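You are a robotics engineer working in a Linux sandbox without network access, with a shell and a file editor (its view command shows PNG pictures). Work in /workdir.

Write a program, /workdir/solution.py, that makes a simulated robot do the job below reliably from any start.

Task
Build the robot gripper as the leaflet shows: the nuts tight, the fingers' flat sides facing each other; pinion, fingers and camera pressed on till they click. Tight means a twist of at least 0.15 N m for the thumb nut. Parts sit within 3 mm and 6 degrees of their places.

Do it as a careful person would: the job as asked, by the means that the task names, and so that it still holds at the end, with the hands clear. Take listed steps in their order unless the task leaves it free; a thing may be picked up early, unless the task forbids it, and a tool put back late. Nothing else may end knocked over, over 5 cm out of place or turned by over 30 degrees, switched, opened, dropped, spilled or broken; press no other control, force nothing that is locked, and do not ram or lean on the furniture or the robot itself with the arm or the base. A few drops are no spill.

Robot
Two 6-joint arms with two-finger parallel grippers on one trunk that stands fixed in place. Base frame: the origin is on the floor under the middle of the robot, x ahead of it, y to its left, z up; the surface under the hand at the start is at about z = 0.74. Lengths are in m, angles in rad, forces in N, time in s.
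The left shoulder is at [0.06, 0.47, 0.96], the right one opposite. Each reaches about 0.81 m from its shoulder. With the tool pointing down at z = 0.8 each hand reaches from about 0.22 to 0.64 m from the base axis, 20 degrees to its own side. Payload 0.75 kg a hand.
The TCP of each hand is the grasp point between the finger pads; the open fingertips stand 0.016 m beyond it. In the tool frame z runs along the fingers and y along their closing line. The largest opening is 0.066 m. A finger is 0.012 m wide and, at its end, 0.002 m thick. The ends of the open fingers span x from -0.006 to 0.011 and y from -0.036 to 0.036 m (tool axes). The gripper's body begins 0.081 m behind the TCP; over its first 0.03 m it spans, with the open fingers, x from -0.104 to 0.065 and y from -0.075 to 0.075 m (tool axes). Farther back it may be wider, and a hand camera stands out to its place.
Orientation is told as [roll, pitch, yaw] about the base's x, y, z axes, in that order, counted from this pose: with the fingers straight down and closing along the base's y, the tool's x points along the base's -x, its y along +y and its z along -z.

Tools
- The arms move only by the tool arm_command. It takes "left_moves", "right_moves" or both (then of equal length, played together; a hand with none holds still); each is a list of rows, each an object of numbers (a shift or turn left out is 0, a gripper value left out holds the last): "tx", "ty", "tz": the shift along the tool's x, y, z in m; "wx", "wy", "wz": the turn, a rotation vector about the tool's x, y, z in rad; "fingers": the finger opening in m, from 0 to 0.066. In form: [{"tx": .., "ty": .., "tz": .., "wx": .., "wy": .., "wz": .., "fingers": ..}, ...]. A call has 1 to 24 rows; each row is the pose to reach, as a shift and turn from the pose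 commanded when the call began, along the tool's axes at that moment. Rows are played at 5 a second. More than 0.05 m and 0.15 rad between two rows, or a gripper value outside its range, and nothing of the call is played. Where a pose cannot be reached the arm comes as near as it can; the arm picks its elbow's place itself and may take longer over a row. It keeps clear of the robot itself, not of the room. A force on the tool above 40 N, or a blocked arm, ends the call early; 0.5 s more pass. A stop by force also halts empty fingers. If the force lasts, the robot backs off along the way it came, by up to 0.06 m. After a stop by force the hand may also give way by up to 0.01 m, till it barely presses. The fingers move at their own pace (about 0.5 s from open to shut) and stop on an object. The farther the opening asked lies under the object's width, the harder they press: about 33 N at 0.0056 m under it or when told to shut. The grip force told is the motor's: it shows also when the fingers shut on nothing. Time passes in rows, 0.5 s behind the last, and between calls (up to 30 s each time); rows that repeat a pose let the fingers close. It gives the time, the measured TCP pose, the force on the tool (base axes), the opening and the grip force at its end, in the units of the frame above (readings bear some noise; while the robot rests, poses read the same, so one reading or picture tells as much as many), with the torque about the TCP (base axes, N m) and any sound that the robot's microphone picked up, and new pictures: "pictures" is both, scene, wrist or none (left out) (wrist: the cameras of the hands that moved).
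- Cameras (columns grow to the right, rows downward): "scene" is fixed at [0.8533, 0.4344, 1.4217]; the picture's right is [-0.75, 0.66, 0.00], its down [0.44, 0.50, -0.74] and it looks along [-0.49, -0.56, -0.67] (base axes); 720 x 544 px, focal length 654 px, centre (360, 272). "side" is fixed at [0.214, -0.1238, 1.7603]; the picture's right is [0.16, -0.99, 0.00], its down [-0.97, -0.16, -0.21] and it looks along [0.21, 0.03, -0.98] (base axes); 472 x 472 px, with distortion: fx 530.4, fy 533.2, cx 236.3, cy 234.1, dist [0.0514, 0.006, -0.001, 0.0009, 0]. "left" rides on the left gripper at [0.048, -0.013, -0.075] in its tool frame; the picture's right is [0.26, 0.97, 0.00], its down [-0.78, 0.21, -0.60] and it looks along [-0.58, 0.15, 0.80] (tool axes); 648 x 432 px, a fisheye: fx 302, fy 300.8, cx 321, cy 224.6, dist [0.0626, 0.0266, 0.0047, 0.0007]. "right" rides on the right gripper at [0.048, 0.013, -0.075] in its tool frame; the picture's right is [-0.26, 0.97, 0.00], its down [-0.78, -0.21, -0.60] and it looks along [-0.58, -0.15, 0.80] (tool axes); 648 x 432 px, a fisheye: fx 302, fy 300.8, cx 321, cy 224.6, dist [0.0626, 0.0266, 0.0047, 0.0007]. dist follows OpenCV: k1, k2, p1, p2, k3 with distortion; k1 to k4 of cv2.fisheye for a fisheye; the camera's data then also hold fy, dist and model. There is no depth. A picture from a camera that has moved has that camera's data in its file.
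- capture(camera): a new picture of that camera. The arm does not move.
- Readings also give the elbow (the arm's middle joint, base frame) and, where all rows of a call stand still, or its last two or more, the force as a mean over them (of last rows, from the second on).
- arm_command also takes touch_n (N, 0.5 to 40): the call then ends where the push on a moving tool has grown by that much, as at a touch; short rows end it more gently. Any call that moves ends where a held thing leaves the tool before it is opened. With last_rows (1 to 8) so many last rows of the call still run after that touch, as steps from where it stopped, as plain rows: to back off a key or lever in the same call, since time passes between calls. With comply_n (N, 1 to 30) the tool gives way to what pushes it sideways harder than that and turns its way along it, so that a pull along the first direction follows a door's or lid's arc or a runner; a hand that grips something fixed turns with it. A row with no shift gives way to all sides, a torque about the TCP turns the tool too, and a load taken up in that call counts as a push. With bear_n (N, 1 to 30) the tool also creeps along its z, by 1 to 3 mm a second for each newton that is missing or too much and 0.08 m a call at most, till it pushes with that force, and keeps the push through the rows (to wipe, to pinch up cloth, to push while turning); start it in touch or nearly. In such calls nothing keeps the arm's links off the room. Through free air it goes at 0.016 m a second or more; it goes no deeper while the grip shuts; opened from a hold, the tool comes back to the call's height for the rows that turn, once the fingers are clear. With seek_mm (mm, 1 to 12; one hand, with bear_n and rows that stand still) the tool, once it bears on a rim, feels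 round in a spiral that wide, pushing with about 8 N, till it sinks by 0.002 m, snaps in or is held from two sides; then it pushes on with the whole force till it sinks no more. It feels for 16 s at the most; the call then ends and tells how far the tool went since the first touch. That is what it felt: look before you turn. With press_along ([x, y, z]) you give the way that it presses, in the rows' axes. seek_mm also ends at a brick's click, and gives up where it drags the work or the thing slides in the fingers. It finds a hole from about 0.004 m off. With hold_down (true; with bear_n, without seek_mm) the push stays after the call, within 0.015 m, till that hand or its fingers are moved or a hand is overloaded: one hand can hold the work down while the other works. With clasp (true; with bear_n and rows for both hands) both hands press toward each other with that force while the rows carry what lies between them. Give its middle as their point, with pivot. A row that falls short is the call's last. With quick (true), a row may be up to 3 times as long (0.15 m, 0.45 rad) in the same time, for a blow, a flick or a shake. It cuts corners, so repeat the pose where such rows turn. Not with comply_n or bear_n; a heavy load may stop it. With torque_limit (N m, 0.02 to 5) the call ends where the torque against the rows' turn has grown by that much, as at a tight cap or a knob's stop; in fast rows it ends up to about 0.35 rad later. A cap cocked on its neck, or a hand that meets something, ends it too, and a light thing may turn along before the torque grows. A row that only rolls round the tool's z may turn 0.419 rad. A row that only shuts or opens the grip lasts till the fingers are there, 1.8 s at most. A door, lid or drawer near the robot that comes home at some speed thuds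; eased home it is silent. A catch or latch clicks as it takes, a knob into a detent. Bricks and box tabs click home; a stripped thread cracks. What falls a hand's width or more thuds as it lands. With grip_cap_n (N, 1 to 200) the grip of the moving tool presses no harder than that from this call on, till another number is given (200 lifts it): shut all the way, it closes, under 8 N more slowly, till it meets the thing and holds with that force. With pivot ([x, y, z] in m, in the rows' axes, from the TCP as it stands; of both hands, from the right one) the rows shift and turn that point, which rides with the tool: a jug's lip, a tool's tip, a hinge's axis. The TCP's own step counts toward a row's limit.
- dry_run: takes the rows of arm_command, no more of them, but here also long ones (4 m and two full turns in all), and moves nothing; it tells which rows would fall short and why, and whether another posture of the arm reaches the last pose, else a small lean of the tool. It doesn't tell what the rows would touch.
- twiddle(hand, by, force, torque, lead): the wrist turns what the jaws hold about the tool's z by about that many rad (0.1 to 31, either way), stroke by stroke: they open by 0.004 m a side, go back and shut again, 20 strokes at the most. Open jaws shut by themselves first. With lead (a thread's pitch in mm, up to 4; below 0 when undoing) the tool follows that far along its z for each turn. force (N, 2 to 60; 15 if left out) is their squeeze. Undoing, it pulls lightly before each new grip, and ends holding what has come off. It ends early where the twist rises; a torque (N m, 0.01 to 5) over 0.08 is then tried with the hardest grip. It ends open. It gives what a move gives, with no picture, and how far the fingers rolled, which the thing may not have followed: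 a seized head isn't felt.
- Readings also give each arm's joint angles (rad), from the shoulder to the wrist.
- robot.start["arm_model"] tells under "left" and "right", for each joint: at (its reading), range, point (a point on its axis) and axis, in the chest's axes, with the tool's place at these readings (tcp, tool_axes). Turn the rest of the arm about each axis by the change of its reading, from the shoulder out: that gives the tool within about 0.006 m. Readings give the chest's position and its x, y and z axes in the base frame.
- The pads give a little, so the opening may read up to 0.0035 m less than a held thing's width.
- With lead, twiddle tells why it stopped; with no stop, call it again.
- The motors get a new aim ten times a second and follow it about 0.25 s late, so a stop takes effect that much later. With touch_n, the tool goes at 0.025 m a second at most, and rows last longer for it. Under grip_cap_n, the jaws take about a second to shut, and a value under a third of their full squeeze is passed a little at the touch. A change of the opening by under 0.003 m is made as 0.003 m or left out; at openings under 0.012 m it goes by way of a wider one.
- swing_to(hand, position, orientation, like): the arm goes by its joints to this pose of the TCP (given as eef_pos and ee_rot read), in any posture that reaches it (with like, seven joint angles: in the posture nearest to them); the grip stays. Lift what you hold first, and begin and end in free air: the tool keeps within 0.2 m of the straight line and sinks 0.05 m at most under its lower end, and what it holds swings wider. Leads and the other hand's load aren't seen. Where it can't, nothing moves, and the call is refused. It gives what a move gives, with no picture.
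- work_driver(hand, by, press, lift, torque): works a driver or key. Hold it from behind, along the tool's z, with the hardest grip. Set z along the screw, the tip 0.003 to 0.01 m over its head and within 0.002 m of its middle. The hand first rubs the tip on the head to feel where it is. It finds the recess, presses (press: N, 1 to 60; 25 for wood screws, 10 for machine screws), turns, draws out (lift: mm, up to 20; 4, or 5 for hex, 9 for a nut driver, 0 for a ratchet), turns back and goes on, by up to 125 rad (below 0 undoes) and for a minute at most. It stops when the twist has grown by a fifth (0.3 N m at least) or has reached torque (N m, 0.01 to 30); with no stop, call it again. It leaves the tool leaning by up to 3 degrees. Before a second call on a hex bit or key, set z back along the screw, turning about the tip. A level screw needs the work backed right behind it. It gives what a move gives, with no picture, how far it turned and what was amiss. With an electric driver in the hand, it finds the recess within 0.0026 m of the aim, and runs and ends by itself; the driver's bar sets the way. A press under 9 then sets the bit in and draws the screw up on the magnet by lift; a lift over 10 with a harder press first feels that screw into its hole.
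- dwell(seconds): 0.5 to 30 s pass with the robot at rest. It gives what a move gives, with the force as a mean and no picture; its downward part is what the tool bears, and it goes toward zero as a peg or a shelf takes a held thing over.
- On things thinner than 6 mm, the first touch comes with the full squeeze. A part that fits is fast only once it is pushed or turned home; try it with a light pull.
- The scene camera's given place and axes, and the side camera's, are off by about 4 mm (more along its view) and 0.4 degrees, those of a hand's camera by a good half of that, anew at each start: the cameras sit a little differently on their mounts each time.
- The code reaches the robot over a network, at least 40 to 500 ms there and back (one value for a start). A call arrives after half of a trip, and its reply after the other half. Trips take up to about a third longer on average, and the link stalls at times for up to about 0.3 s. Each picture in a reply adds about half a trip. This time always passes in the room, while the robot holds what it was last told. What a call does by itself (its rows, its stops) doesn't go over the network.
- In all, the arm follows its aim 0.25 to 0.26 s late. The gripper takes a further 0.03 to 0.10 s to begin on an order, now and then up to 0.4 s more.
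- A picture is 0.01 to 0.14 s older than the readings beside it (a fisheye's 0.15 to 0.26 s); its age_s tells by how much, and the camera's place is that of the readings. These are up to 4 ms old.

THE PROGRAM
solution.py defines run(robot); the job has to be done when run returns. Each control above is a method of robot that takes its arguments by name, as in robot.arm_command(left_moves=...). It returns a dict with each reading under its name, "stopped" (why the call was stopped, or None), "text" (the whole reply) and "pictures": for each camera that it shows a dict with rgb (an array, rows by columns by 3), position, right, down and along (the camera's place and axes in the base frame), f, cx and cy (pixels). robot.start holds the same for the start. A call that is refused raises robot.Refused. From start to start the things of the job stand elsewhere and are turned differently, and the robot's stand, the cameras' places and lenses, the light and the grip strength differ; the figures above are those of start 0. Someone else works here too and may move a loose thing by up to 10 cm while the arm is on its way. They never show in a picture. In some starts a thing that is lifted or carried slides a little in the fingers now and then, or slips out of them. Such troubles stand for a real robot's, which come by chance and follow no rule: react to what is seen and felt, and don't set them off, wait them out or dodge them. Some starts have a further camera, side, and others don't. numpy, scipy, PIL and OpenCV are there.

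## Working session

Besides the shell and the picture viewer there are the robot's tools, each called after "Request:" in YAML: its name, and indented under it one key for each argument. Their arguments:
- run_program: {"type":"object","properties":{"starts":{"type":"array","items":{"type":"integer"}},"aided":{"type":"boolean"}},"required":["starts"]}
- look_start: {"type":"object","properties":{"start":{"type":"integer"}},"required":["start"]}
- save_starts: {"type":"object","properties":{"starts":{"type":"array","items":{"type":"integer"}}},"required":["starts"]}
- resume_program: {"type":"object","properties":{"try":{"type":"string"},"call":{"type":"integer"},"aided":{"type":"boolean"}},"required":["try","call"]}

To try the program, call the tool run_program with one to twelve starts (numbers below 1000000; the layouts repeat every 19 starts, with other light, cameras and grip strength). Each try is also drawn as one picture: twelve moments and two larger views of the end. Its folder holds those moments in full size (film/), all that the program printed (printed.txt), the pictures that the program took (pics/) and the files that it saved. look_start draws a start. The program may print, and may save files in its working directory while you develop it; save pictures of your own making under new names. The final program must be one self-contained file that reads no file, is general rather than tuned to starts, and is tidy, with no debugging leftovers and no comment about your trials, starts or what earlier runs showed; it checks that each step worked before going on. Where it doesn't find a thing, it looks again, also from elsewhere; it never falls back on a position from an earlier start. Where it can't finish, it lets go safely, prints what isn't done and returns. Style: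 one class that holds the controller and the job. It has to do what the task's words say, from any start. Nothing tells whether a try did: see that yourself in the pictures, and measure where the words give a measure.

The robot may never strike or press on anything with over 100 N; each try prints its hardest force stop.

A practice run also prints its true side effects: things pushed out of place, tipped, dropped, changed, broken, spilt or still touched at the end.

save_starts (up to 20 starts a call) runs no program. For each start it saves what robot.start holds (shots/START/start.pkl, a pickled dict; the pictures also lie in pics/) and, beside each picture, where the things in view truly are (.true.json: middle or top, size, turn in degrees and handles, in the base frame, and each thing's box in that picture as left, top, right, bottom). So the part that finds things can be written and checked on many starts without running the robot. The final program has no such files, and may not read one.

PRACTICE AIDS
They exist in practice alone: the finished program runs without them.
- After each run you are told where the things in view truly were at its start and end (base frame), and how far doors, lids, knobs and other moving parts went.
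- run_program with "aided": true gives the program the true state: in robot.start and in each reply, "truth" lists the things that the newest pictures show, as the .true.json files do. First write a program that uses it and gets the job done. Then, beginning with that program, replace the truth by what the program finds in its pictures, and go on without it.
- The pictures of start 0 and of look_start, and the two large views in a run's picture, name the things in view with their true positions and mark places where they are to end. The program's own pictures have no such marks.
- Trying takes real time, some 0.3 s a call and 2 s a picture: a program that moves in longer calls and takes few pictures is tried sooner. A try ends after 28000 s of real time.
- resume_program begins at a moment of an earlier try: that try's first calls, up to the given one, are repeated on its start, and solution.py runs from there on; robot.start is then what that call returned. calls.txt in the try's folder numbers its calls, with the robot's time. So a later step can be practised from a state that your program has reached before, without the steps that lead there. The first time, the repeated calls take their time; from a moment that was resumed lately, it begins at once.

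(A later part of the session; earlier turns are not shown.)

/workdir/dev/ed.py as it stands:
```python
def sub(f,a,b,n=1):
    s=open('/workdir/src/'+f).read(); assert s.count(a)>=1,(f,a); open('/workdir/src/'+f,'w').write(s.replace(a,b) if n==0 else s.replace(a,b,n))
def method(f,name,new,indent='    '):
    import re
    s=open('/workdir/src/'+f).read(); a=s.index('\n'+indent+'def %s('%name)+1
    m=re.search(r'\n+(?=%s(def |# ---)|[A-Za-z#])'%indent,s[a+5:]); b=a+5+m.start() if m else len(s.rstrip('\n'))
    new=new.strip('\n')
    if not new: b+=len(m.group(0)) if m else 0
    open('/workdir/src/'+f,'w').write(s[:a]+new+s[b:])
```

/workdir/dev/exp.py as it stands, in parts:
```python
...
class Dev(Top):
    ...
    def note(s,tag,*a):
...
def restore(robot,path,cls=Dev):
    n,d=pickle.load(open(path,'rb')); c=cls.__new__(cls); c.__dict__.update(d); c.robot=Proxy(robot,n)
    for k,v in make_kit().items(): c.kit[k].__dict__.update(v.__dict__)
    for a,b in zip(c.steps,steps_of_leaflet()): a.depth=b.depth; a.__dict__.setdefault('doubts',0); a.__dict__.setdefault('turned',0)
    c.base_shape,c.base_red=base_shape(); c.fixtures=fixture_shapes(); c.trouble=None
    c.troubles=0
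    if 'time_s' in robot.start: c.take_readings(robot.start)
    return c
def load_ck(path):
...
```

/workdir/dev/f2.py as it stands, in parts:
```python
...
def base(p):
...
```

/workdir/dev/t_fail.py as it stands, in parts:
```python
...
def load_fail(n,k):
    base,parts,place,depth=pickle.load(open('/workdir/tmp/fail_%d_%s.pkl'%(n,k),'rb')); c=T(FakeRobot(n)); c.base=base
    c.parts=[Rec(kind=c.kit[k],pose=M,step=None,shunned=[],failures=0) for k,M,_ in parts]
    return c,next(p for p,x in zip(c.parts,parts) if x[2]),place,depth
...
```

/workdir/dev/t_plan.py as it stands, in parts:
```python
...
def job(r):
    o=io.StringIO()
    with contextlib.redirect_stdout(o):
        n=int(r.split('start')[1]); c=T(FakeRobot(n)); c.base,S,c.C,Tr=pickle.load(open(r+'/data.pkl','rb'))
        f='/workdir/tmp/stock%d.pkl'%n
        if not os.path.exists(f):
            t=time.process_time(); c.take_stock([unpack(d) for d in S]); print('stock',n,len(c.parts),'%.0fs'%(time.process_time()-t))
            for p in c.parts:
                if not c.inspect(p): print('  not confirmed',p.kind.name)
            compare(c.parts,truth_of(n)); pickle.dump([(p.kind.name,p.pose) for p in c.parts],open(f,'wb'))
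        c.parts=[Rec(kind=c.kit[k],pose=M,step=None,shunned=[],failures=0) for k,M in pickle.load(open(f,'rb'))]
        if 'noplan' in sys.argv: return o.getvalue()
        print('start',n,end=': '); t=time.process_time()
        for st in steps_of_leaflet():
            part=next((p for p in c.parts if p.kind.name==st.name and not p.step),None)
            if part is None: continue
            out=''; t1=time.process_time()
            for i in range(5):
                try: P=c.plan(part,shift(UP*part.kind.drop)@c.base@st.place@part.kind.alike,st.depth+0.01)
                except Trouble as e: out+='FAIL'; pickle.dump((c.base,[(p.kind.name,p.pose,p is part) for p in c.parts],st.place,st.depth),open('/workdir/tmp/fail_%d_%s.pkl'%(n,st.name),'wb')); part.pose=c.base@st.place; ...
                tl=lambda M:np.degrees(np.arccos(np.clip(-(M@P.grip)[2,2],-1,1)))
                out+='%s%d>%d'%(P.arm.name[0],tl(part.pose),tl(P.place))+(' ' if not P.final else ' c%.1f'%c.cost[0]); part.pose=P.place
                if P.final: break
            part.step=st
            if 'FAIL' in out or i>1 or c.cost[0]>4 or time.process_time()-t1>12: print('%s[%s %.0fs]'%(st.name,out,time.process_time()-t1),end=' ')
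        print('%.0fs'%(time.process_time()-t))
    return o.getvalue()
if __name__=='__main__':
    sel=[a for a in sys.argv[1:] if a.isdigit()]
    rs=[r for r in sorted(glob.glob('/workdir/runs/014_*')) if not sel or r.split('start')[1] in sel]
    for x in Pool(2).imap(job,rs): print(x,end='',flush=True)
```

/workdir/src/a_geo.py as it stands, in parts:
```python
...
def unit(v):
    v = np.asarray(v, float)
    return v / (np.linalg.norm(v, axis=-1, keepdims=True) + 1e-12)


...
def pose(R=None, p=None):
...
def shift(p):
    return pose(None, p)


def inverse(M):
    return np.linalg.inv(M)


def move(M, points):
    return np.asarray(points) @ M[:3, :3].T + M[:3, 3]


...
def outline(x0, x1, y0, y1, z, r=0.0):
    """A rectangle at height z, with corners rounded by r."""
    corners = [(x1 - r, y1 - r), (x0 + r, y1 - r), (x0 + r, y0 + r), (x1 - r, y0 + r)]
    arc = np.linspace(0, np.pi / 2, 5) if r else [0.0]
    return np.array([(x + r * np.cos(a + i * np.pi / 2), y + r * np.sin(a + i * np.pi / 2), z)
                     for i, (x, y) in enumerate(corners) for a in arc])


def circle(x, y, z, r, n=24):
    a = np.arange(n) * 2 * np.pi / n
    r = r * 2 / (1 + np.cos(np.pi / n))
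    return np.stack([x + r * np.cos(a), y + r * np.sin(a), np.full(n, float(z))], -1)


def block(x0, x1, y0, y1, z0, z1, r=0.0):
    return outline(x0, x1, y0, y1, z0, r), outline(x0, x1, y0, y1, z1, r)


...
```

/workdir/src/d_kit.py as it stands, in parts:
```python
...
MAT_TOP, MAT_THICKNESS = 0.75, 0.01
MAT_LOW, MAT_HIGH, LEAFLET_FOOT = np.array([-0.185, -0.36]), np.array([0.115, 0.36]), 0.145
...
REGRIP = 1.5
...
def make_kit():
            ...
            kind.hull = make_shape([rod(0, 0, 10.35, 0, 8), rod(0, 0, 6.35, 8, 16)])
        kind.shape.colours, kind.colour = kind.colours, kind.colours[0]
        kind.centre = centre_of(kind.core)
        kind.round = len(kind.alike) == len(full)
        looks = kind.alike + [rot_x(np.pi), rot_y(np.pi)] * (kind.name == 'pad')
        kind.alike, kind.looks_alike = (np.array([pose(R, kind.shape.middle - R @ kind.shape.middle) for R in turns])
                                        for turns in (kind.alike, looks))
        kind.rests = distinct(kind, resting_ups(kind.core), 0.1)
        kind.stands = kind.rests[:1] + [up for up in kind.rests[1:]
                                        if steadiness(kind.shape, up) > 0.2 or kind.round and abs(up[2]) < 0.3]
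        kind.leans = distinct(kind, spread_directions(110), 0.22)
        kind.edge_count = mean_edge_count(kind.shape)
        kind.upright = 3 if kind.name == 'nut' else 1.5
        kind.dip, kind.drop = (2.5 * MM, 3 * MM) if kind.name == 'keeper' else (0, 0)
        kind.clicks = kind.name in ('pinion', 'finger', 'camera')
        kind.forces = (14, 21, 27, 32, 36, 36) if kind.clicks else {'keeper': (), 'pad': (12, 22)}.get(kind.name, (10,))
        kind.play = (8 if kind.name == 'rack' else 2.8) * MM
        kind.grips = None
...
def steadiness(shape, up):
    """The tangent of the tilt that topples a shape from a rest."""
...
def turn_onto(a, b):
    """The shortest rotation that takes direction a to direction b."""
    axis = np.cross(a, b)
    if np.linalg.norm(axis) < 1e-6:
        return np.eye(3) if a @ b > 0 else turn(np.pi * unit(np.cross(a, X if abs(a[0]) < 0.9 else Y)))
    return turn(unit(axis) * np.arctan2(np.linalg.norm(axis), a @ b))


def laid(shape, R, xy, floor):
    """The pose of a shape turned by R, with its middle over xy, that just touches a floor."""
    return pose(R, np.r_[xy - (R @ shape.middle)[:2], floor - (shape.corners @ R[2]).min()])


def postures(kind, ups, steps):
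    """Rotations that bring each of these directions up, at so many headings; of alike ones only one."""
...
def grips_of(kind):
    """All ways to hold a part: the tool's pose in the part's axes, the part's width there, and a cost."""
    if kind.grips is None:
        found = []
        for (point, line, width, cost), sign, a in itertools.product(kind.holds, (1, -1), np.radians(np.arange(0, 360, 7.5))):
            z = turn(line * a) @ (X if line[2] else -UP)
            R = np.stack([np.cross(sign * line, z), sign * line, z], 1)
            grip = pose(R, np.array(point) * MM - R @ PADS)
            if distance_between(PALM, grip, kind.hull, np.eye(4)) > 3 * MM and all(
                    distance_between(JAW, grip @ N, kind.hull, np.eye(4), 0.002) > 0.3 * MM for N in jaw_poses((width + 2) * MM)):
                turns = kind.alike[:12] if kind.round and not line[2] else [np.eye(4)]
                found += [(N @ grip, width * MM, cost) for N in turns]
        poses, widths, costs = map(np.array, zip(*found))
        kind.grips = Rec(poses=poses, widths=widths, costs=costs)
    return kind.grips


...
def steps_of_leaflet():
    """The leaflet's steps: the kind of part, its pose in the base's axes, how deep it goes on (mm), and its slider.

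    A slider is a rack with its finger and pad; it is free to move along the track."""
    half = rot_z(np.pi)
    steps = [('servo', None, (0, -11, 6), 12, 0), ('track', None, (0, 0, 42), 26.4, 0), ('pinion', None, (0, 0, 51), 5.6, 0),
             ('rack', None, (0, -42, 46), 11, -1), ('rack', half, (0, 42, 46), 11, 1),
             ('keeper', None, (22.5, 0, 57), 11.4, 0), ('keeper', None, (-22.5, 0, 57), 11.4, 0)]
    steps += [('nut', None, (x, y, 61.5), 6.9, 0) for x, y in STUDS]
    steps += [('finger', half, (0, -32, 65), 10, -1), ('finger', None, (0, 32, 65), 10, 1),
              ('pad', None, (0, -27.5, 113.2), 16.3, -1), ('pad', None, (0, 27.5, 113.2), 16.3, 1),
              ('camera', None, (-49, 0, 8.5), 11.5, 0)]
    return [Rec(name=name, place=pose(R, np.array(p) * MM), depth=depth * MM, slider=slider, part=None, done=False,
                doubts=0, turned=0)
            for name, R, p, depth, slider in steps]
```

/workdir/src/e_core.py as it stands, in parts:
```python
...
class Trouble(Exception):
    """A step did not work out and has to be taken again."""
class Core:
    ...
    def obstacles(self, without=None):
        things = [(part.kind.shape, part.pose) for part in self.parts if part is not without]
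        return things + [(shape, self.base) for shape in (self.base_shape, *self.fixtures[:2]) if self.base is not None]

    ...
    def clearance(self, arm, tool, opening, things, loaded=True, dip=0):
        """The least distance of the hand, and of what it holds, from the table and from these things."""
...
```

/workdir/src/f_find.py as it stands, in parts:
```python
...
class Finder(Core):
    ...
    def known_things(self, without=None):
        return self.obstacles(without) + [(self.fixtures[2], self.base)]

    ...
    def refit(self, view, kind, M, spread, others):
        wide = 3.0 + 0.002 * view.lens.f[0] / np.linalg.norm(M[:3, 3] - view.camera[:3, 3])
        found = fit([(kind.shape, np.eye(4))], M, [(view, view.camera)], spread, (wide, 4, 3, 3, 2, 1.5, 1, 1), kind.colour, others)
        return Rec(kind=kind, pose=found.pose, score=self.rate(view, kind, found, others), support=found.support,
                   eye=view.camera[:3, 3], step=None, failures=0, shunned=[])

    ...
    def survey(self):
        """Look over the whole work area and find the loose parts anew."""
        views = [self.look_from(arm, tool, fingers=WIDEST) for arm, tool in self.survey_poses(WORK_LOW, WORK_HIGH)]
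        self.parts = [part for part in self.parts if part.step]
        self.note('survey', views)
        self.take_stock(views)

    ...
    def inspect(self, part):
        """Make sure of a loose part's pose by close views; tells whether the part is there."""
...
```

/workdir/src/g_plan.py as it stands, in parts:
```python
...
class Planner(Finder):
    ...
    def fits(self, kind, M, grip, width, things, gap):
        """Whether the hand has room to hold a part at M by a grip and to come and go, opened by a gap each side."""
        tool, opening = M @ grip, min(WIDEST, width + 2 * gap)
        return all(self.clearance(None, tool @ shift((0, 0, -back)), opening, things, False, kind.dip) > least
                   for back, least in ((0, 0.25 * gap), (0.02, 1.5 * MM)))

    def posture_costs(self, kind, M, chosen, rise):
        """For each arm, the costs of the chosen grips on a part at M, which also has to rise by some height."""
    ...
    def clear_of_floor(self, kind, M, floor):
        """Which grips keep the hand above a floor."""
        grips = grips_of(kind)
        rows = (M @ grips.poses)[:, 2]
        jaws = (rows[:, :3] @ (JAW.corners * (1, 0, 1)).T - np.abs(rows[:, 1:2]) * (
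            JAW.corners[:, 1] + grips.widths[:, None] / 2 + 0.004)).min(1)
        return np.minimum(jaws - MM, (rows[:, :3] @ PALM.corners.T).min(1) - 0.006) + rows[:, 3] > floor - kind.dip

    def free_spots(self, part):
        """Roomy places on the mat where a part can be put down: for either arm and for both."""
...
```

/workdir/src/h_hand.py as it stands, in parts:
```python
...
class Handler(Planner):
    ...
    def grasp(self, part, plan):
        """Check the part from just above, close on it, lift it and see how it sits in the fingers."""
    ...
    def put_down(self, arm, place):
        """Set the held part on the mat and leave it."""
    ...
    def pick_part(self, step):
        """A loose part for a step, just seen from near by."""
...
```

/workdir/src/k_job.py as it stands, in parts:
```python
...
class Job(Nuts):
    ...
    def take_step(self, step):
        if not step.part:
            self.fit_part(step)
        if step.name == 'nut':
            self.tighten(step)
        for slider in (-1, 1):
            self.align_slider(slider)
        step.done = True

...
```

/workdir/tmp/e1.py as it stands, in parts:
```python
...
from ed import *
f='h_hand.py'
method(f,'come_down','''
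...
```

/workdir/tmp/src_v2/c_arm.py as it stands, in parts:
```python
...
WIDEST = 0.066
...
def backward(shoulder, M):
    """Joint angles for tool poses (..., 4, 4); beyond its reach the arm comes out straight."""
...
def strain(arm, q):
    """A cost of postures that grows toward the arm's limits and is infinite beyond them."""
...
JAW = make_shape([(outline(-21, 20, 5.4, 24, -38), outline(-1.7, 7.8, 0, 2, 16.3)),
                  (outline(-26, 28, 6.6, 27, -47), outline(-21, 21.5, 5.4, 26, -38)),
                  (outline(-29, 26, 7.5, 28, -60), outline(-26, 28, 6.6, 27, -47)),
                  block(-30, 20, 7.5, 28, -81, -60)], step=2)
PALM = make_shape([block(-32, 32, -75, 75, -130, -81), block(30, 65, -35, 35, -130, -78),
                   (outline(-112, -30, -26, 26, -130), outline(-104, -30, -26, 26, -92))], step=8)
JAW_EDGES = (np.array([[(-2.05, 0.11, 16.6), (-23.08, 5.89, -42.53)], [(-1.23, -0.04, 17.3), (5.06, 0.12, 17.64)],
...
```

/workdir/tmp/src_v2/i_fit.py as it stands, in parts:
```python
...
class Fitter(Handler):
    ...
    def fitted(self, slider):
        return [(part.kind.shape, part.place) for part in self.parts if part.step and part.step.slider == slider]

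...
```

View /workdir/tmp/a.png

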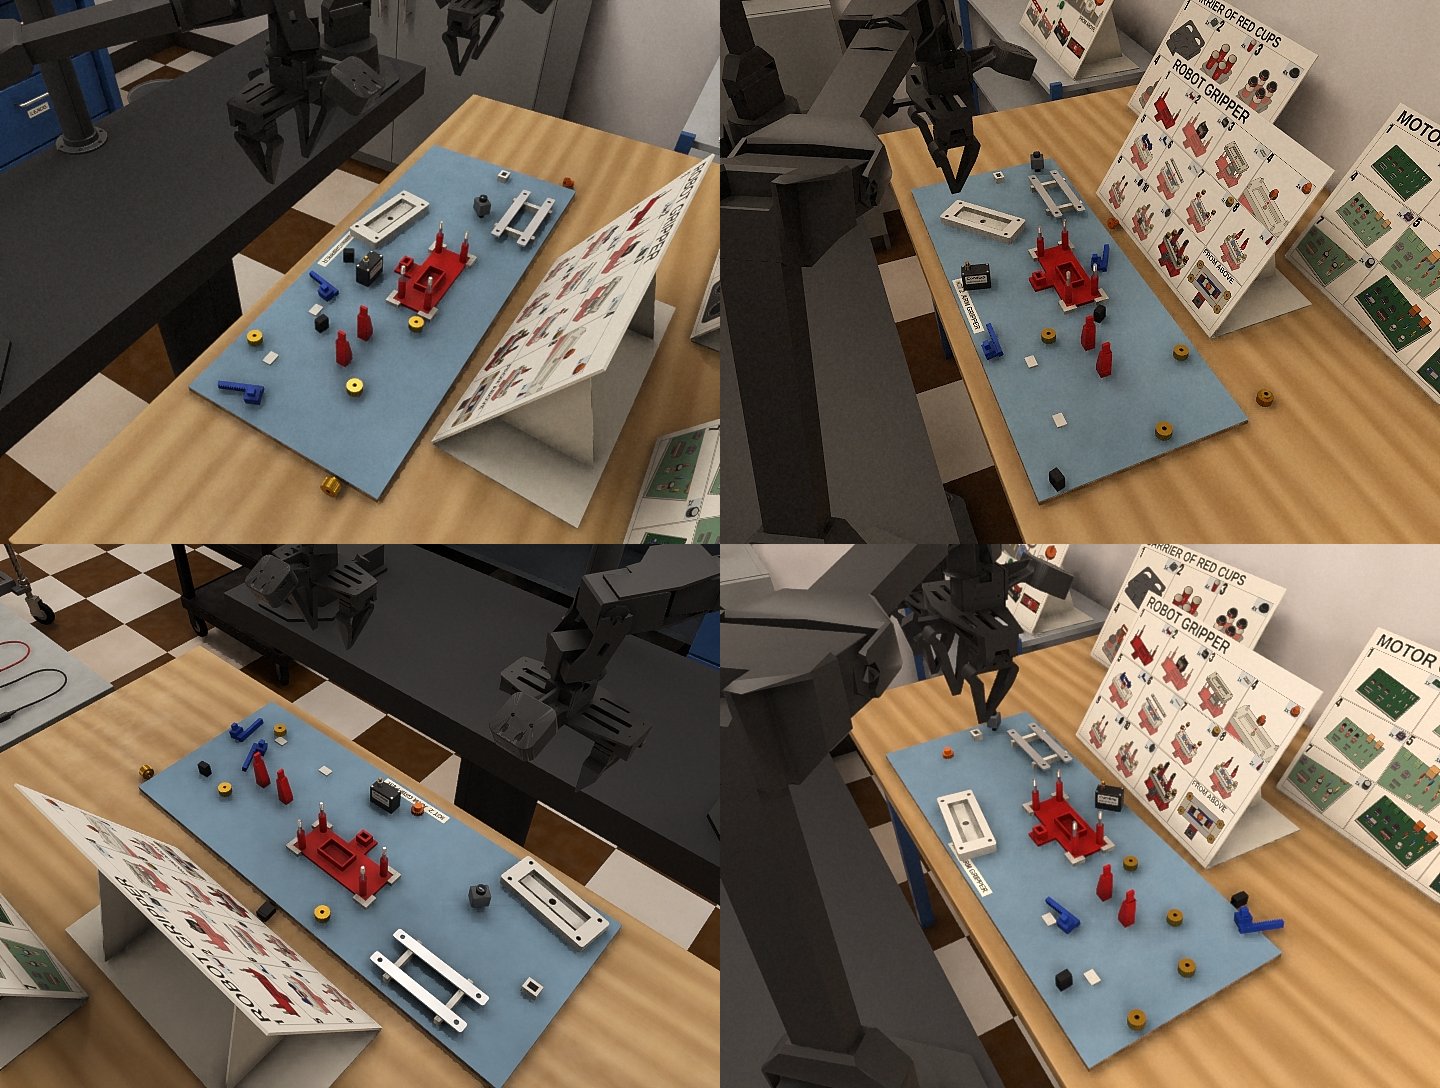

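```bash
cd /workdir; cat tmp/plan.txt | grep -v -i "warn\|arccos" | tail -n +24; cat > tmp/t1.py <<'E'
import sys; sys.path.insert(0,'/workdir/dev')
from t_fail import *
c,part,place,depth=load_fail(11,'pinion'); kind=part.kind; G=grips_of(kind)
for k in c.kit.values(): print(k.name,len(grips_of(k).costs),[np.round(u,2).tolist() for u in k.stands],[round(np.degrees(np.arctan(steadiness(k.core,u)))) for u in k.stands])
things=c.obstacles(part)
def options(M,floor,gap=0.004):
    ch=np.flatnonzero(c.clear_of_floor(kind,M,floor)); C=c.posture_costs(kind,M,ch,0.02); ok=ch[np.isfinite(C.min(0))]
    ok=[g for g in ok if c.fits(kind,M,G.poses[g],G.widths[g],things,gap)]
    d={}
    for g in ok: d.setdefault((round(move(G.poses[g],PADS)[2]*1e3,1),G.widths[g]),set()).add(round(np.degrees(np.arccos(np.clip(-G.poses[g][2,2],-1,1)))))
    return {k:sorted(v) for k,v in d.items()}
print('start',options(part.pose,c.base[2,3]-0.01))
spot=c.free_spots(part)[1]
for R in postures(kind,kind.stands,12)[:8]: print(R[2].round(2),R[:,2].round(1),options(laid(kind.shape,R,spot[:2],c.base[2,3]),c.base[2,3]))
print('final',options(c.base@place,c.base[2,3],0.001))
E
python tmp/t1.py
```

```text
stock 4 16 9s
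   servo score 0.99 sup 0.63 [ 8. -4. -2.] tilt 0 true 0
   track score 1.17 sup 0.86 [10. -2. -3.] tilt 7 true 7
   keeper score 1.02 sup 0.74 [ 9. -3. -1.] tilt 0 true 0
   pinion score 0.91 sup 0.71 [10. -2. -1.] tilt 0 true 0
   camera score 0.99 sup 0.73 [ 9. -2. -1.] tilt 0 true 0
start 4: nut[r0>0 l0>0 c0.0 22s] pad[FAIL 3s] 94s
stock 5 16 10s
   rack score 0.97 sup 0.80 [-10.  -6.  -1.] tilt 13 true 11
   pad score 0.98 sup 0.72 [-11.  -3.  -1.] tilt nan true 0
   rack score 1.01 sup 0.68 [-11.  -6.  -1.] tilt 13 true 11
   pad score 0.98 sup 0.71 [-12.  -4.  -1.] tilt 0 true 0
   finger score 0.99 sup 0.73 [-10.  -5.  -1.] tilt 0 true 0
   finger score 0.99 sup 0.73 [-12.  -5.  -1.] tilt 0 true 0
   nut score 0.98 sup 0.88 [-10.  -5.  -1.] tilt 0 true 0
   nut score 0.97 sup 0.88 [-9. -6. -1.] tilt 0 true 0
   nut score 0.97 sup 0.78 [-14.  -4.  -1.] tilt 0 true 0
   nut score 0.82 sup 0.77 [-14.  -3.  -1.] tilt 0 true 0
start 5: camera[FAIL 2s] 77s
servo 840 [[-0.0, -0.0, 1.0], [1.0, 0.0, 0.0], [0.0, -1.0, -0.0], [0.0, 1.0, 0.0], [-1.0, -0.0, -0.0], [-0.0, 0.48, -0.88]] [34, 54, 26, 26, 54, 16]
track 830 [[-0.0, -0.0, 1.0], [1.0, 0.0, 0.0], [-0.0, -0.0, -1.0]] [77, 13, 75]
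pinion 2976 [[-0.0, -0.0, 1.0], [0.97, 0.13, -0.21], [0.0, -0.0, -1.0]] [49, 7, 36]
rack 511 [[0.23, 0.0, 0.97], [0.92, -0.38, 0.0], [0.0, 1.0, 0.0], [-0.82, -0.0, -0.57]] [30, 23, 20, 30]
keeper 1768 [[-0.0, -0.0, 1.0], [1.0, 0.0, 0.0]] [75, 15]
nut 3552 [[0.0, -0.0, 1.0], [0.61, -0.79, -0.0], [0.0, 0.0, -1.0]] [35, 7, 57]
finger 672 [[-0.0, -0.0, 1.0], [1.0, -0.0, -0.0], [-0.0, 1.0, -0.0], [-1.0, 0.0, -0.0], [0.0, -0.98, -0.2]] [17, 42, 47, 42, 43]
pad 864 [[-0.0, -0.0, 1.0], [1.0, -0.0, 0.0], [-0.0, 1.0, -0.0], [-0.0, -0.0, -1.0]] [28, 33, 57, 28]
camera 576 [[0.0, -0.0, 1.0], [1.0, 0.0, 0.0], [0.0, 1.0, -0.0], [0.0, -0.0, -1.0]] [10, 46, 37, 19]
start {(np.float64(5.5), np.float64(0.02)): [90, 98, 105, 112, 120, 128, 135, 142], (np.float64(2.0), np.float64(0.02)): [98, 105, 112, 120, 128, 135, 142, 150], (np.float64(8.0), np.float64(0.016)): [90]}
[0. 0. 1.] [0. 0. 1.] {(np.float64(13.0), np.float64(0.013000000000000001)): [0], (np.float64(15.5), np.float64(0.013000000000000001)): [0, 8, 15, 22, 23, 30, 38, 45, 52, 53, 60], (np.float64(5.5), np.float64(0.02)): [0]}
[ 0.97  0.13 -0.21] [-1.  -0.1 -0.2] {(np.float64(15.5), np.float64(0.013000000000000001)): [82], (np.float64(5.5), np.float64(0.02)): [52, 60, 68, 75, 82, 90, 98, 105, 112, 120, 128], (np.float64(2.0), np.float64(0.02)): [52, 60, 68, 75, 82, 90, 98, 105, 112, 120, 128], (np.float64(8.0), np.float64(0.016)): [90]}
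[ 0.97  0.13 -0.21] [-0.8 -0.6 -0.2] {(np.float64(15.5), np.float64(0.013000000000000001)): [82], (np.float64(5.5), np.float64(0.02)): [52, 60, 68, 75, 82, 90, 98, 105, 112, 120, 128, 135, 142, 150], (np.float64(2.0), np.float64(0.02)): [52, 60, 68, 75, 82, 90, 98, 105, 112, 120, 128, 135, 142, 150], (np.float64(8.0), np.float64(0.016)): [90]}
[ 0.97  0.13 -0.21] [-0.4 -0.9 -0.2] {(np.float64(15.5), np.float64(0.013000000000000001)): [82], (np.float64(5.5), np.float64(0.02)): [60, 68, 75, 82, 90, 98, 105, 112, 120, 128, 135, 142, 150], (np.float64(2.0), np.float64(0.02)): [52, 60, 68, 75, 82, 90, 98, 105, 112, 120, 128, 135, 142, 150, 158], (np.float64(8.0), np.float64(0.016)): [90]}
[ 0.97  0.13 -0.21] [ 0.1 -1.  -0.2] {(np.float64(15.5), np.float64(0.013000000000000001)): [82], (np.float64(5.5), np.float64(0.02)): [60, 68, 75, 82, 90, 98, 105, 112, 120, 128, 135, 142, 150], (np.float64(2.0), np.float64(0.02)): [60, 68, 75, 82, 90, 98, 105, 112, 120, 128, 135, 142, 150, 158], (np.float64(8.0), np.float64(0.016)): [90]}
[ 0.97  0.13 -0.21] [ 0.6 -0.8 -0.2] {(np.float64(15.5), np.float64(0.013000000000000001)): [82], (np.float64(5.5), np.float64(0.02)): [82, 90, 98, 105, 112, 120, 128], (np.float64(2.0), np.float64(0.02)): [82, 90, 98, 105, 112, 120, 128], (np.float64(8.0), np.float64(0.016)): [90]}
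[ 0.97  0.13 -0.21] [ 0.9 -0.4 -0.2] {(np.float64(15.5), np.float64(0.013000000000000001)): [82], (np.float64(5.5), np.float64(0.02)): [82, 90, 98, 105, 112, 120, 128, 135, 142], (np.float64(2.0), np.float64(0.02)): [82, 90, 98, 105, 112, 120, 128, 135, 142], (np.float64(8.0), np.float64(0.016)): [90]}
[ 0.97  0.13 -0.21] [ 1.   0.1 -0.2] {(np.float64(15.5), np.float64(0.013000000000000001)): [82], (np.float64(5.5), np.float64(0.02)): [82, 90, 98, 105, 112, 120, 128, 135, 142, 150], (np.float64(2.0), np.float64(0.02)): [82, 90, 98, 105, 112, 120, 128, 135, 142, 150, 158], (np.float64(8.0), np.float64(0.016)): [90]}
final {(np.float64(13.0), np.float64(0.013000000000000001)): [0], (np.float64(15.5), np.float64(0.013000000000000001)): [0, 8, 15, 22, 23, 30, 38, 45, 52, 53, 60, 67, 68, 75], (np.float64(5.5), np.float64(0.02)): [0, 8, 15, 22, 23, 30, 38, 45], (np.float64(2.0), np.float64(0.02)): [0, 8]}
```

```bash
cd /workdir; python dev/t_fail.py 4:pad 5:camera | grep -v "^   \["; cat tmp/plan.txt | grep -v -i "warn\|arccos" | grep "^start\|MISS\|not conf"| tail -5; python - <<'E'
import cv2,numpy as np
ims=[cv2.imread(f'/workdir/shots/{n}/pics/000_scene.png') for n in (4,5,10,6)]
cv2.imwrite('/workdir/tmp/a.png',np.vstack([np.hstack(ims[:2]),np.hstack(ims[2:])]))
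E
```

```text
4:pad mid [ 70. -25.  11.] up in part [-0. -0.  1.] z axis [0. 0. 1.] dist [np.float64(0.725), np.float64(0.623)] pos [0.54 0.07 0.75]
 floor 240 reach 107 fits 0
 clear [-9.7 -7.7 -7.6 -7.5 -7.4 -6.8 -6.4 -6.3] table only [10.3 10.4 10.7 11.1]
 near [('track', 27), ('keeper', 38), ('fix', 26)]
5:camera mid [121.  60.  12.] up in part [0. 0. 1.] z axis [-0. -0.  1.] dist [np.float64(0.669), np.float64(0.729)] pos [ 0.58 -0.04  0.74]
 floor 188 reach 40 fits 0
 clear [-18.5 -17.5 -17.4 -16.7 -16.5 -15.5 -12.9  -7.4] table only [17.  17.1 19.2 20. ]
 near []
   MISSING fingertip pad [0.594, -0.362, 0.749] 90
start 2: 91s
start 3: nut[r0>0 c0.0 14s] nut[r8>59 c4.2 9s] 92s
start 4: nut[r0>0 l0>0 c0.0 22s] pad[FAIL 3s] 94s
start 5: camera[FAIL 2s] 77s
```

View /workdir/tmp/a.png

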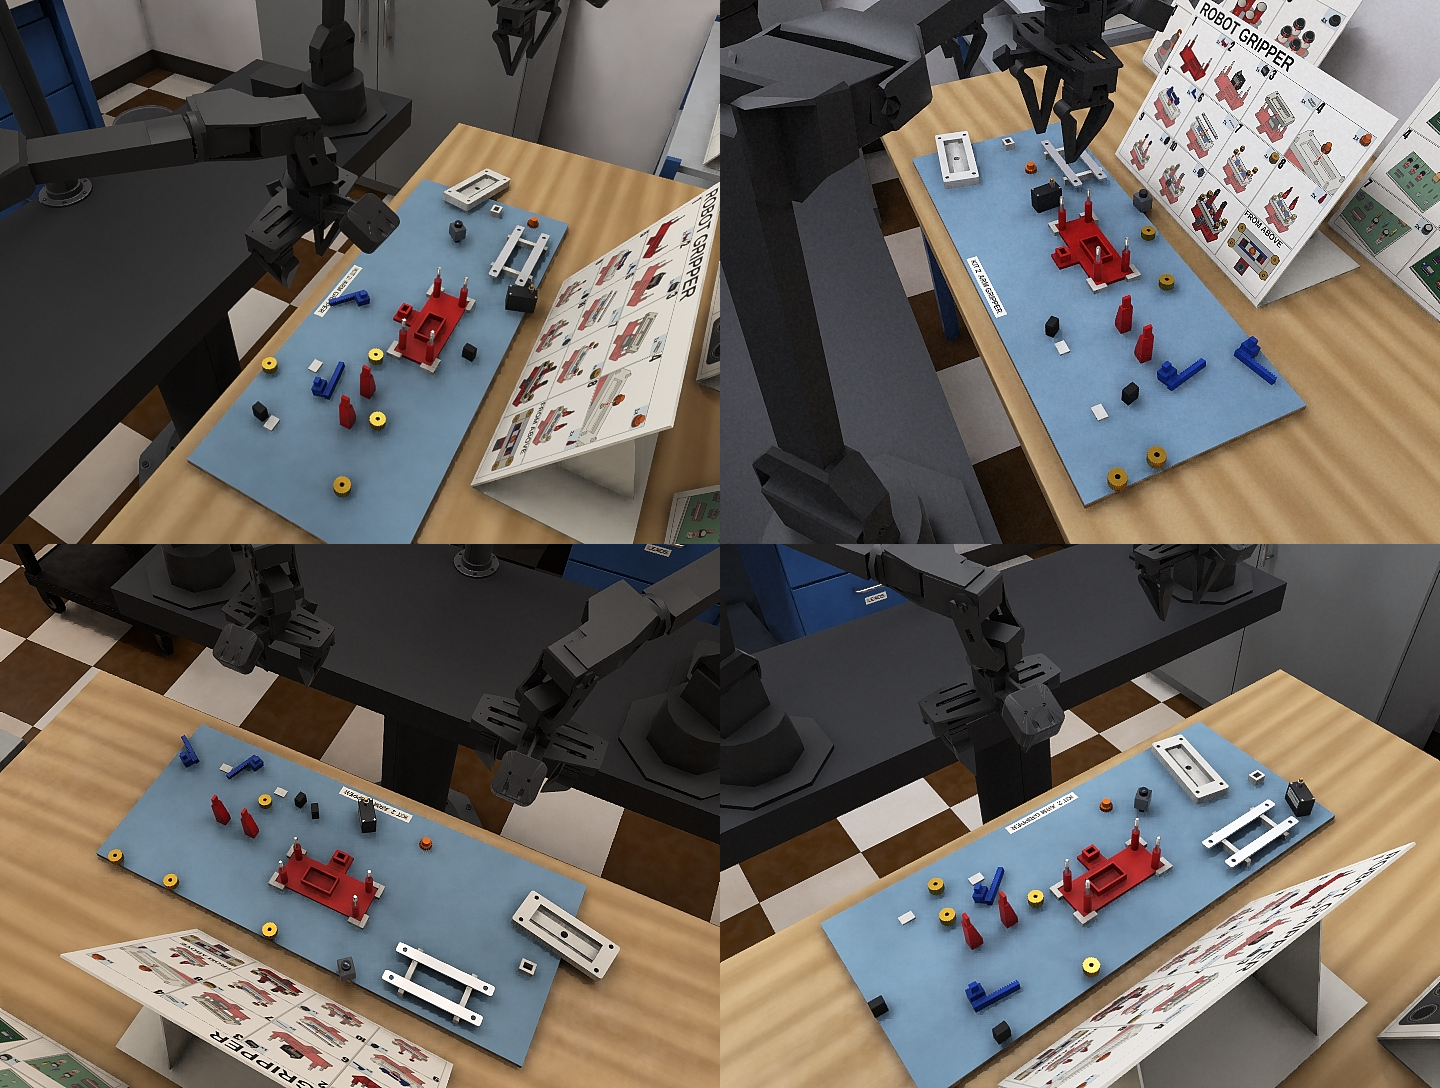

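```bash
cd /workdir; pkill -f t_plan; cat > src/g_plan.py <<'E'
from f_find import *


class Planner(Finder):

    # ------------------------------------------------------------ choosing grips

    def fits(self, kind, M, grip, width, things, gap):
        """Whether the hand has room to hold a part at M by a grip and to come and go, opened by a gap each side."""
        tool, opening = M @ grip, min(WIDEST, width + 2 * gap)
        return all(self.clearance(None, tool @ shift((0, 0, -back)), opening, things, False, kind.dip) > least
                   for back, least in ((0, 0.25 * gap), (0.02, 1.5 * MM)))

    def grip_costs(self, kind, M, floor, rise=0.02, final=False):
        """For each arm, the cost of each grip on a part at M that has to rise by some height or, if final, to be fitted."""
        grips = grips_of(kind)
        tools = M @ grips.poses
        rows = tools[:, 2]
        jaws = rows[:, :3] @ (JAW.corners * (1, 0, 1)).T - np.abs(rows[:, 1:2]) * (JAW.corners[:, 1] + grips.widths[:, None] / 2 + 0.004)
        lowest = rows[:, 3] + np.minimum(jaws.min(1) - MM, (rows[:, :3] @ PALM.corners.T).min(1) - 0.006)
        chosen = (lowest > floor - kind.dip) & (grips.costs < (1 if final else np.inf))
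        tilt, skew = np.arccos(np.clip(-rows[chosen, 2], -1, 1)), rows[chosen, 1]
        costs = np.full((2, len(tools)), np.inf, np.float32)
        for cost, arm in zip(costs, self.arms):
            low, high = (strain(arm, backward(arm.shoulder, shift(UP * height) @ tools[chosen])) for height in (0, rise))
            cost[chosen] = np.maximum(low, high) + 0.8 * tilt ** 2 + 3 * skew ** 2
            if final:
                cost[chosen] += 3 * low + kind.upright * tilt ** 2 + 20 * skew ** 2
        return costs

    def free_spots(self, part):
        """Roomy places on the mat where a part can be put down: for either arm and for both."""
        xs, ys = np.arange(MAT_LOW[0] + 0.02, MAT_HIGH[0] - 0.02, 0.01), np.arange(MAT_LOW[1] + 0.02, MAT_HIGH[1] - 0.01, 0.01)
        local = np.stack([*np.meshgrid(xs, ys), np.zeros((len(ys), len(xs)))], -1).reshape(-1, 3)
        spots, room = move(self.base, local), 0.02 + np.minimum(local[:, :2] - MAT_LOW, MAT_HIGH - local[:, :2]).min(1)
        for shape, M in self.known_things(part):
            points = move(M, shape.points[::5])
            apart = np.linalg.norm(spots[:, None, :2] - points[:, :2], axis=-1)
            room = np.minimum(room, (apart + 0.02 * (shape is self.fixtures[2]) - 0.02 * (shape is self.base_shape)).min(1))
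        room = np.minimum(room - part.kind.shape.radius, 0.045)
        far = np.array([np.linalg.norm((spots - arm.shoulder)[:, :2], axis=1) for arm in self.arms])
        chosen = []
        for awkward in (*np.abs(far - 0.42), np.maximum(0, far.max(0) - 0.5), np.maximum(0, far.max(0) - 0.5)):
            merit = room - 0.1 * awkward - sum(np.linalg.norm(spots - spot, axis=1) < 0.06 for spot in chosen)
            chosen.append(spots[np.argmax(merit)])
        return chosen

    def plan(self, part, step, at_once=True):
        """The next move of a part toward a step's place: arm, grip, and where to put it, if need be on the mat first."""
        kind, grips, things, verdicts = part.kind, grips_of(part.kind), self.obstacles(part), {}
        floor = self.base[2, 3]

        def roomy(M, g, gap):
            key = (np.round(M @ grips.poses[g], 4) + 0.0).tobytes()
            if key not in verdicts:
                verdicts[key] = self.fits(kind, M, grips.poses[g], grips.widths[g], things, gap)
            return verdicts[key]

        def sifted(M, costs, gap):
            costs[:, [g for g in np.flatnonzero(np.isfinite(costs.min(0))) if not roomy(M, g, gap)]] = np.inf
            return costs

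        start = sifted(part.pose, self.grip_costs(kind, part.pose, floor - MAT_THICKNESS), 0.004)
        for arm, g in part.shunned:
            start[int(arm is self.arms[1])] += 0.7 * np.exp(-(np.abs(grips.poses - grips.poses[g]).max((1, 2)) / 0.3) ** 2)
        places = list(shift(UP * kind.drop) @ self.base @ step.place @ kind.alike)
        coming = [sifted(M, self.grip_costs(kind, M, floor, step.depth + 0.01, True), 0.001) for M in places]
        going, goals = list(coming), len(places)
        if (start + np.min(coming, axis=0) + grips.costs).min() > REGRIP or not at_once:
            for spot, R in itertools.product(self.free_spots(part), postures(kind, kind.stands, 12)):
                places.append(laid(kind.shape, R, spot[:2], floor))
                coming.append(self.grip_costs(kind, tipped(kind, places[-1], grips.poses), floor))
                going.append(self.grip_costs(kind, places[-1], floor))
        coming, going, final = np.array(coming), np.array(going), np.arange(len(places)) < goals
        for _ in range(300):
            to_go = np.where(final, 0, np.inf).astype(np.float32)
            for _ in range(4):
                holding = (coming + to_go[:, None, None]).min(0) + grips.costs
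                to_go = np.where(final, 0, (going + holding).min((1, 2)) + REGRIP).astype(np.float32)
            onward = coming + np.where(final & (not at_once), np.inf, to_go).astype(np.float32)[:, None, None]
            total = start + onward.min(0) + grips.costs
            if not np.isfinite(total.min()):
                break
            k, g = np.unravel_index(np.argmin(total), total.shape)
            i = np.argmin(onward[:, k, g])
            place = places[i] if final[i] else tipped(kind, places[i], grips.poses[[g]])[0]
            checks = [] if final[i] else [(coming, place, g), (going, places[i], np.argmin((going[i] + holding).min(0)))]
            crowded = [(costs, h) for costs, M, h in checks if not roomy(M, h, 0.004)]
            if not crowded:
                self.note('plan', total.min())
                return Rec(arm=self.arms[k], index=g, grip=grips.poses[g], width=grips.widths[g], place=place, rest=places[i],
                           final=final[i])
            for costs, h in crowded:
                costs[i][:, (np.abs(grips.poses - grips.poses[h]) < (0.14, 0.14, 0.14, 0.003)).all((1, 2))] = np.inf
        part.failures += 2
        raise Trouble(f'no grip takes the {kind.name} to its place')

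    def gets_hemmed_in(self, part, step):
        """Whether the parts to be fitted before a step would bar most of the good grips on a loose part."""
        kind, grips = part.kind, grips_of(part.kind)
        coming = [(self.kit[other.name].shape, self.base @ other.place) for other in self.steps[:step.number] if not other.part]
        if not coming or np.linalg.norm((part.pose - self.base)[:3, 3]) > 0.25:
            return False
        costs = self.grip_costs(kind, part.pose, self.base[2, 3] - MAT_THICKNESS).min(0) + grips.costs
        things, good = self.obstacles(part), []
        for g in np.argsort(costs)[:np.isfinite(costs).sum()]:
            if len(good) == 30 or good and costs[g] > costs[good[0]] + 0.7:
                break
            if self.fits(kind, part.pose, grips.poses[g], grips.widths[g], things, 0.004):
                good.append(g)
        return 4 * sum(self.clearance(None, part.pose @ grips.poses[g], min(WIDEST, grips.widths[g] + 0.016), coming, False, 0.02)
                       > 0.006 for g in good) < len(good)
E
cat > tmp/e3.py <<'E'
import sys; sys.path.insert(0,'/workdir/dev')
from ed import *
f='d_kit.py'
method(f,'steadiness','''
def footing(kind, R, ways):
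    """How far a part that rests turned by R can be tilted toward each of some level directions before it topples."""
    corners = (kind.core.corners - kind.centre) @ R.T
    low = corners[:, 2].min()
    return np.arctan2((corners[corners[:, 2] < low + 0.05 * MM] @ ways.T).max(0), -low)


def tipped(kind, M, grips):
    """For each grip, a pose on one edge from which a part tips to its rest at M, and that keeps the hand more upright."""
    shape, fingers = kind.shape, (M @ grips)[:, :3, 2]
    ways = unit(fingers * (1, 1, 0))
    angles = np.clip(np.arccos(np.clip(-fingers[:, 2], -1, 1)) - 0.5, 0, 0.55 * np.maximum(footing(kind, M[:3, :3], ways), 0))
    poses = np.tile(M, (len(grips), 1, 1))
    poses[:, :3, :3] = Rotation.from_rotvec(np.cross(UP, ways) * angles[:, None]).as_matrix() @ M[:3, :3]
    poses[:, :2, 3] = (move(M, shape.middle) - poses[:, :3, :3] @ shape.middle)[:, :2]
    poses[:, 2, 3] = move(M, shape.corners)[:, 2].min() - (poses[:, 2, :3] @ shape.corners.T).min(1)
    return poses
''','')
sub(f,"""        kind.stands = kind.rests[:1] + [up for up in kind.rests[1:]
                                        if steadiness(kind.shape, up) > 0.2 or kind.round and abs(up[2]) < 0.3]""",
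"""        kind.stands = kind.rests[:1] + [up for up in kind.rests[1:] if kind.round and abs(up[2]) < 0.3
                                        or footing(kind, turn_onto(up, UP), unit(circle(0, 0, 0, 1))).min() > 0.2]""")
sub(f,"poses, widths, costs = map(np.array, zip(*found))\n        kind.grips = Rec(poses=poses, widths=widths, costs=costs)","poses, widths, costs = map(np.array, zip(*found))\n        kind.grips = Rec(poses=poses, widths=widths, costs=costs.astype(np.float32))")
sub(f,"""    return [Rec(name=name, place=pose(R, np.array(p) * MM), depth=depth * MM, slider=slider, part=None, done=False,
                doubts=0, turned=0)
            for name, R, p, depth, slider in steps]""","""    return [Rec(number=number, name=name, place=pose(R, np.array(p) * MM), depth=depth * MM, slider=slider,
                part=None, done=False, doubts=0, turned=0) for number, (name, R, p, depth, slider) in enumerate(steps)]""")
sub('c_arm.py',"""outline(-104, -30, -26, 26, -92))], step=8)""","""outline(-104, -30, -26, 26, -92)),
                   block(-28, 28, -30, 30, -225, -130)], step=8)""")
f='h_hand.py'
method(f,'fetch','''
    def carry(self, part, step, at_once=True):
        """Make the next move of a part toward a step's place; gives the plan for that move."""
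        plan = self.plan(part, step, at_once)
        self.note('move', part, plan)
        self.grasp(part, plan)
        if not plan.final:
            self.put_down(plan.arm, plan.place)
            part.pose, part.shunned = plan.rest, []
        return plan

    def fetch(self, step):
        """Bring a part into a hand that can fit it; gives that arm and the part's goal in the base's axes."""
        part = self.pick_part(step)
        part.failures += 1
        for _ in range(6):
            plan = self.carry(part, step)
            if plan.final:
                return plan.arm, inverse(self.base) @ shift(-UP * part.kind.drop) @ plan.place
            if not self.inspect(part):
                break
        raise Trouble(f'the {step.name} could not be brought to hand')

    def bring_forward(self):
        """Move loose parts from behind the base to the front while the hands can still get at them."""
        for part in [part for part in self.parts if not part.step and not part.handy and part.failures < 3]:
            step = [step for step in self.steps if step.name == part.kind.name][-1]
            if self.gets_hemmed_in(part, step):
                part.failures += 1
                if not self.inspect(part):
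                    self.survey()
                    raise Trouble(f'the {step.name} is not where it was seen')
                self.carry(part, step, False)
            part.handy, part.failures = True, 0
''')
sub('f_find.py',"step=None, failures=0, shunned=[])","step=None, failures=0, shunned=[], handy=False)")
sub('k_job.py',"        if not step.part:\n","        if not step.part:\n            self.bring_forward()\n")
s=open('/workdir/dev/t_plan.py').read()
a=s.index("        print('start',n,end=': ')"); b=s.index("    return o.getvalue()\nif __name__")
s=s[:a]+'''        print('start',n,end=': '); t=time.process_time()
        tl=lambda M,P:np.degrees(np.arccos(np.clip(-(M@P.grip)[2,2],-1,1)))
        for part in c.parts:
            st=[s for s in c.steps if s.name==part.kind.name][-1]
            if c.gets_hemmed_in(part,st):
                try: P=c.plan(part,st,False); print('EARLY',st.name,(move(inverse(c.base),part.pose[:3,3])*1e3).round()[:2],'%s%d>%d'%(P.arm.name[0],tl(part.pose,P),tl(P.place,P)),(move(inverse(c.base),P.rest[:3,3])*1e3).round()[:2],end='; '); part.pose=P.rest
                except Trouble: print('EARLYFAIL',st.name,end='; ')
        for st in c.steps:
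            part=next((p for p in c.parts if p.kind.name==st.name and not p.step),None)
            if part is None: continue
            out=''; t1=time.process_time()
            for i in range(5):
                try: P=c.plan(part,st)
                except Trouble as e: out+='FAIL'; pickle.dump((c.base,[(p.kind.name,p.pose,p is part) for p in c.parts],st.place,st.depth),open('/workdir/tmp/fail_%d_%s.pkl'%(n,st.name),'wb')); part.pose=c.base@st.place; break
                out+='%s%d>%d'%(P.arm.name[0],tl(part.pose,P),tl(P.place,P))+(' ' if not P.final else ' c%.1f'%c.cost[0]); big=max(tl(part.pose,P),tl(P.place,P))>40; part.pose=P.rest
                if P.final: break
            part.step=st; st.part=part
            if 'FAIL' in out or i>1 or big or time.process_time()-t1>15: print('%s[%s %.0fs]'%(st.name,out,time.process_time()-t1),end=' ')
        print('%.0fs'%(time.process_time()-t))
'''+s[b:]
open('/workdir/dev/t_plan.py','w').write(s)
s=open('/workdir/dev/exp.py').read()
s=s.replace("a.depth=b.depth;","a.depth=b.depth; a.number=b.number;").replace("    c.troubles=0\n","    c.troubles=0\n    for p in c.parts: p.__dict__.setdefault('handy',False)\n")
open('/workdir/dev/exp.py','w').write(s)
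E
python tmp/e3.py; (time python dev/t_plan.py 11 12 17 4 5 1) 2>&1 | tail -20
```

```text
start 1: EARLY pad [  21. -102.] r7>7 [-125.  -70.]; 67s
start 11: pinion[l28>32 l22>32 l57>45 c2.9 18s] nut[r38>32 l0>0 c0.0 21s] nut[r14>14 l0>0 c0.0 25s] 127s
start 12: EARLY rack [52. -8.] l20>20 [-146.   89.]; pinion[l26>26 l20>55 l14>14 c0.3 18s] 82s
start 17: EARLY nut [88. 46.] l21>22 [-145. -110.]; nut[r37>32 r0>0 c0.0 17s] pad[FAIL 4s] 82s
start 4: EARLY pad [ 70. -25.] l14>14 [-125.   80.]; nut[r0>0 l0>0 c0.0 23s] 99s
start 5: EARLY nut [ 90. -11.] r7>7 [  45. -190.]; camera[FAIL 3s] 107s

real	5m36.333s
user	9m29.727s
sys	0m3.761s
```

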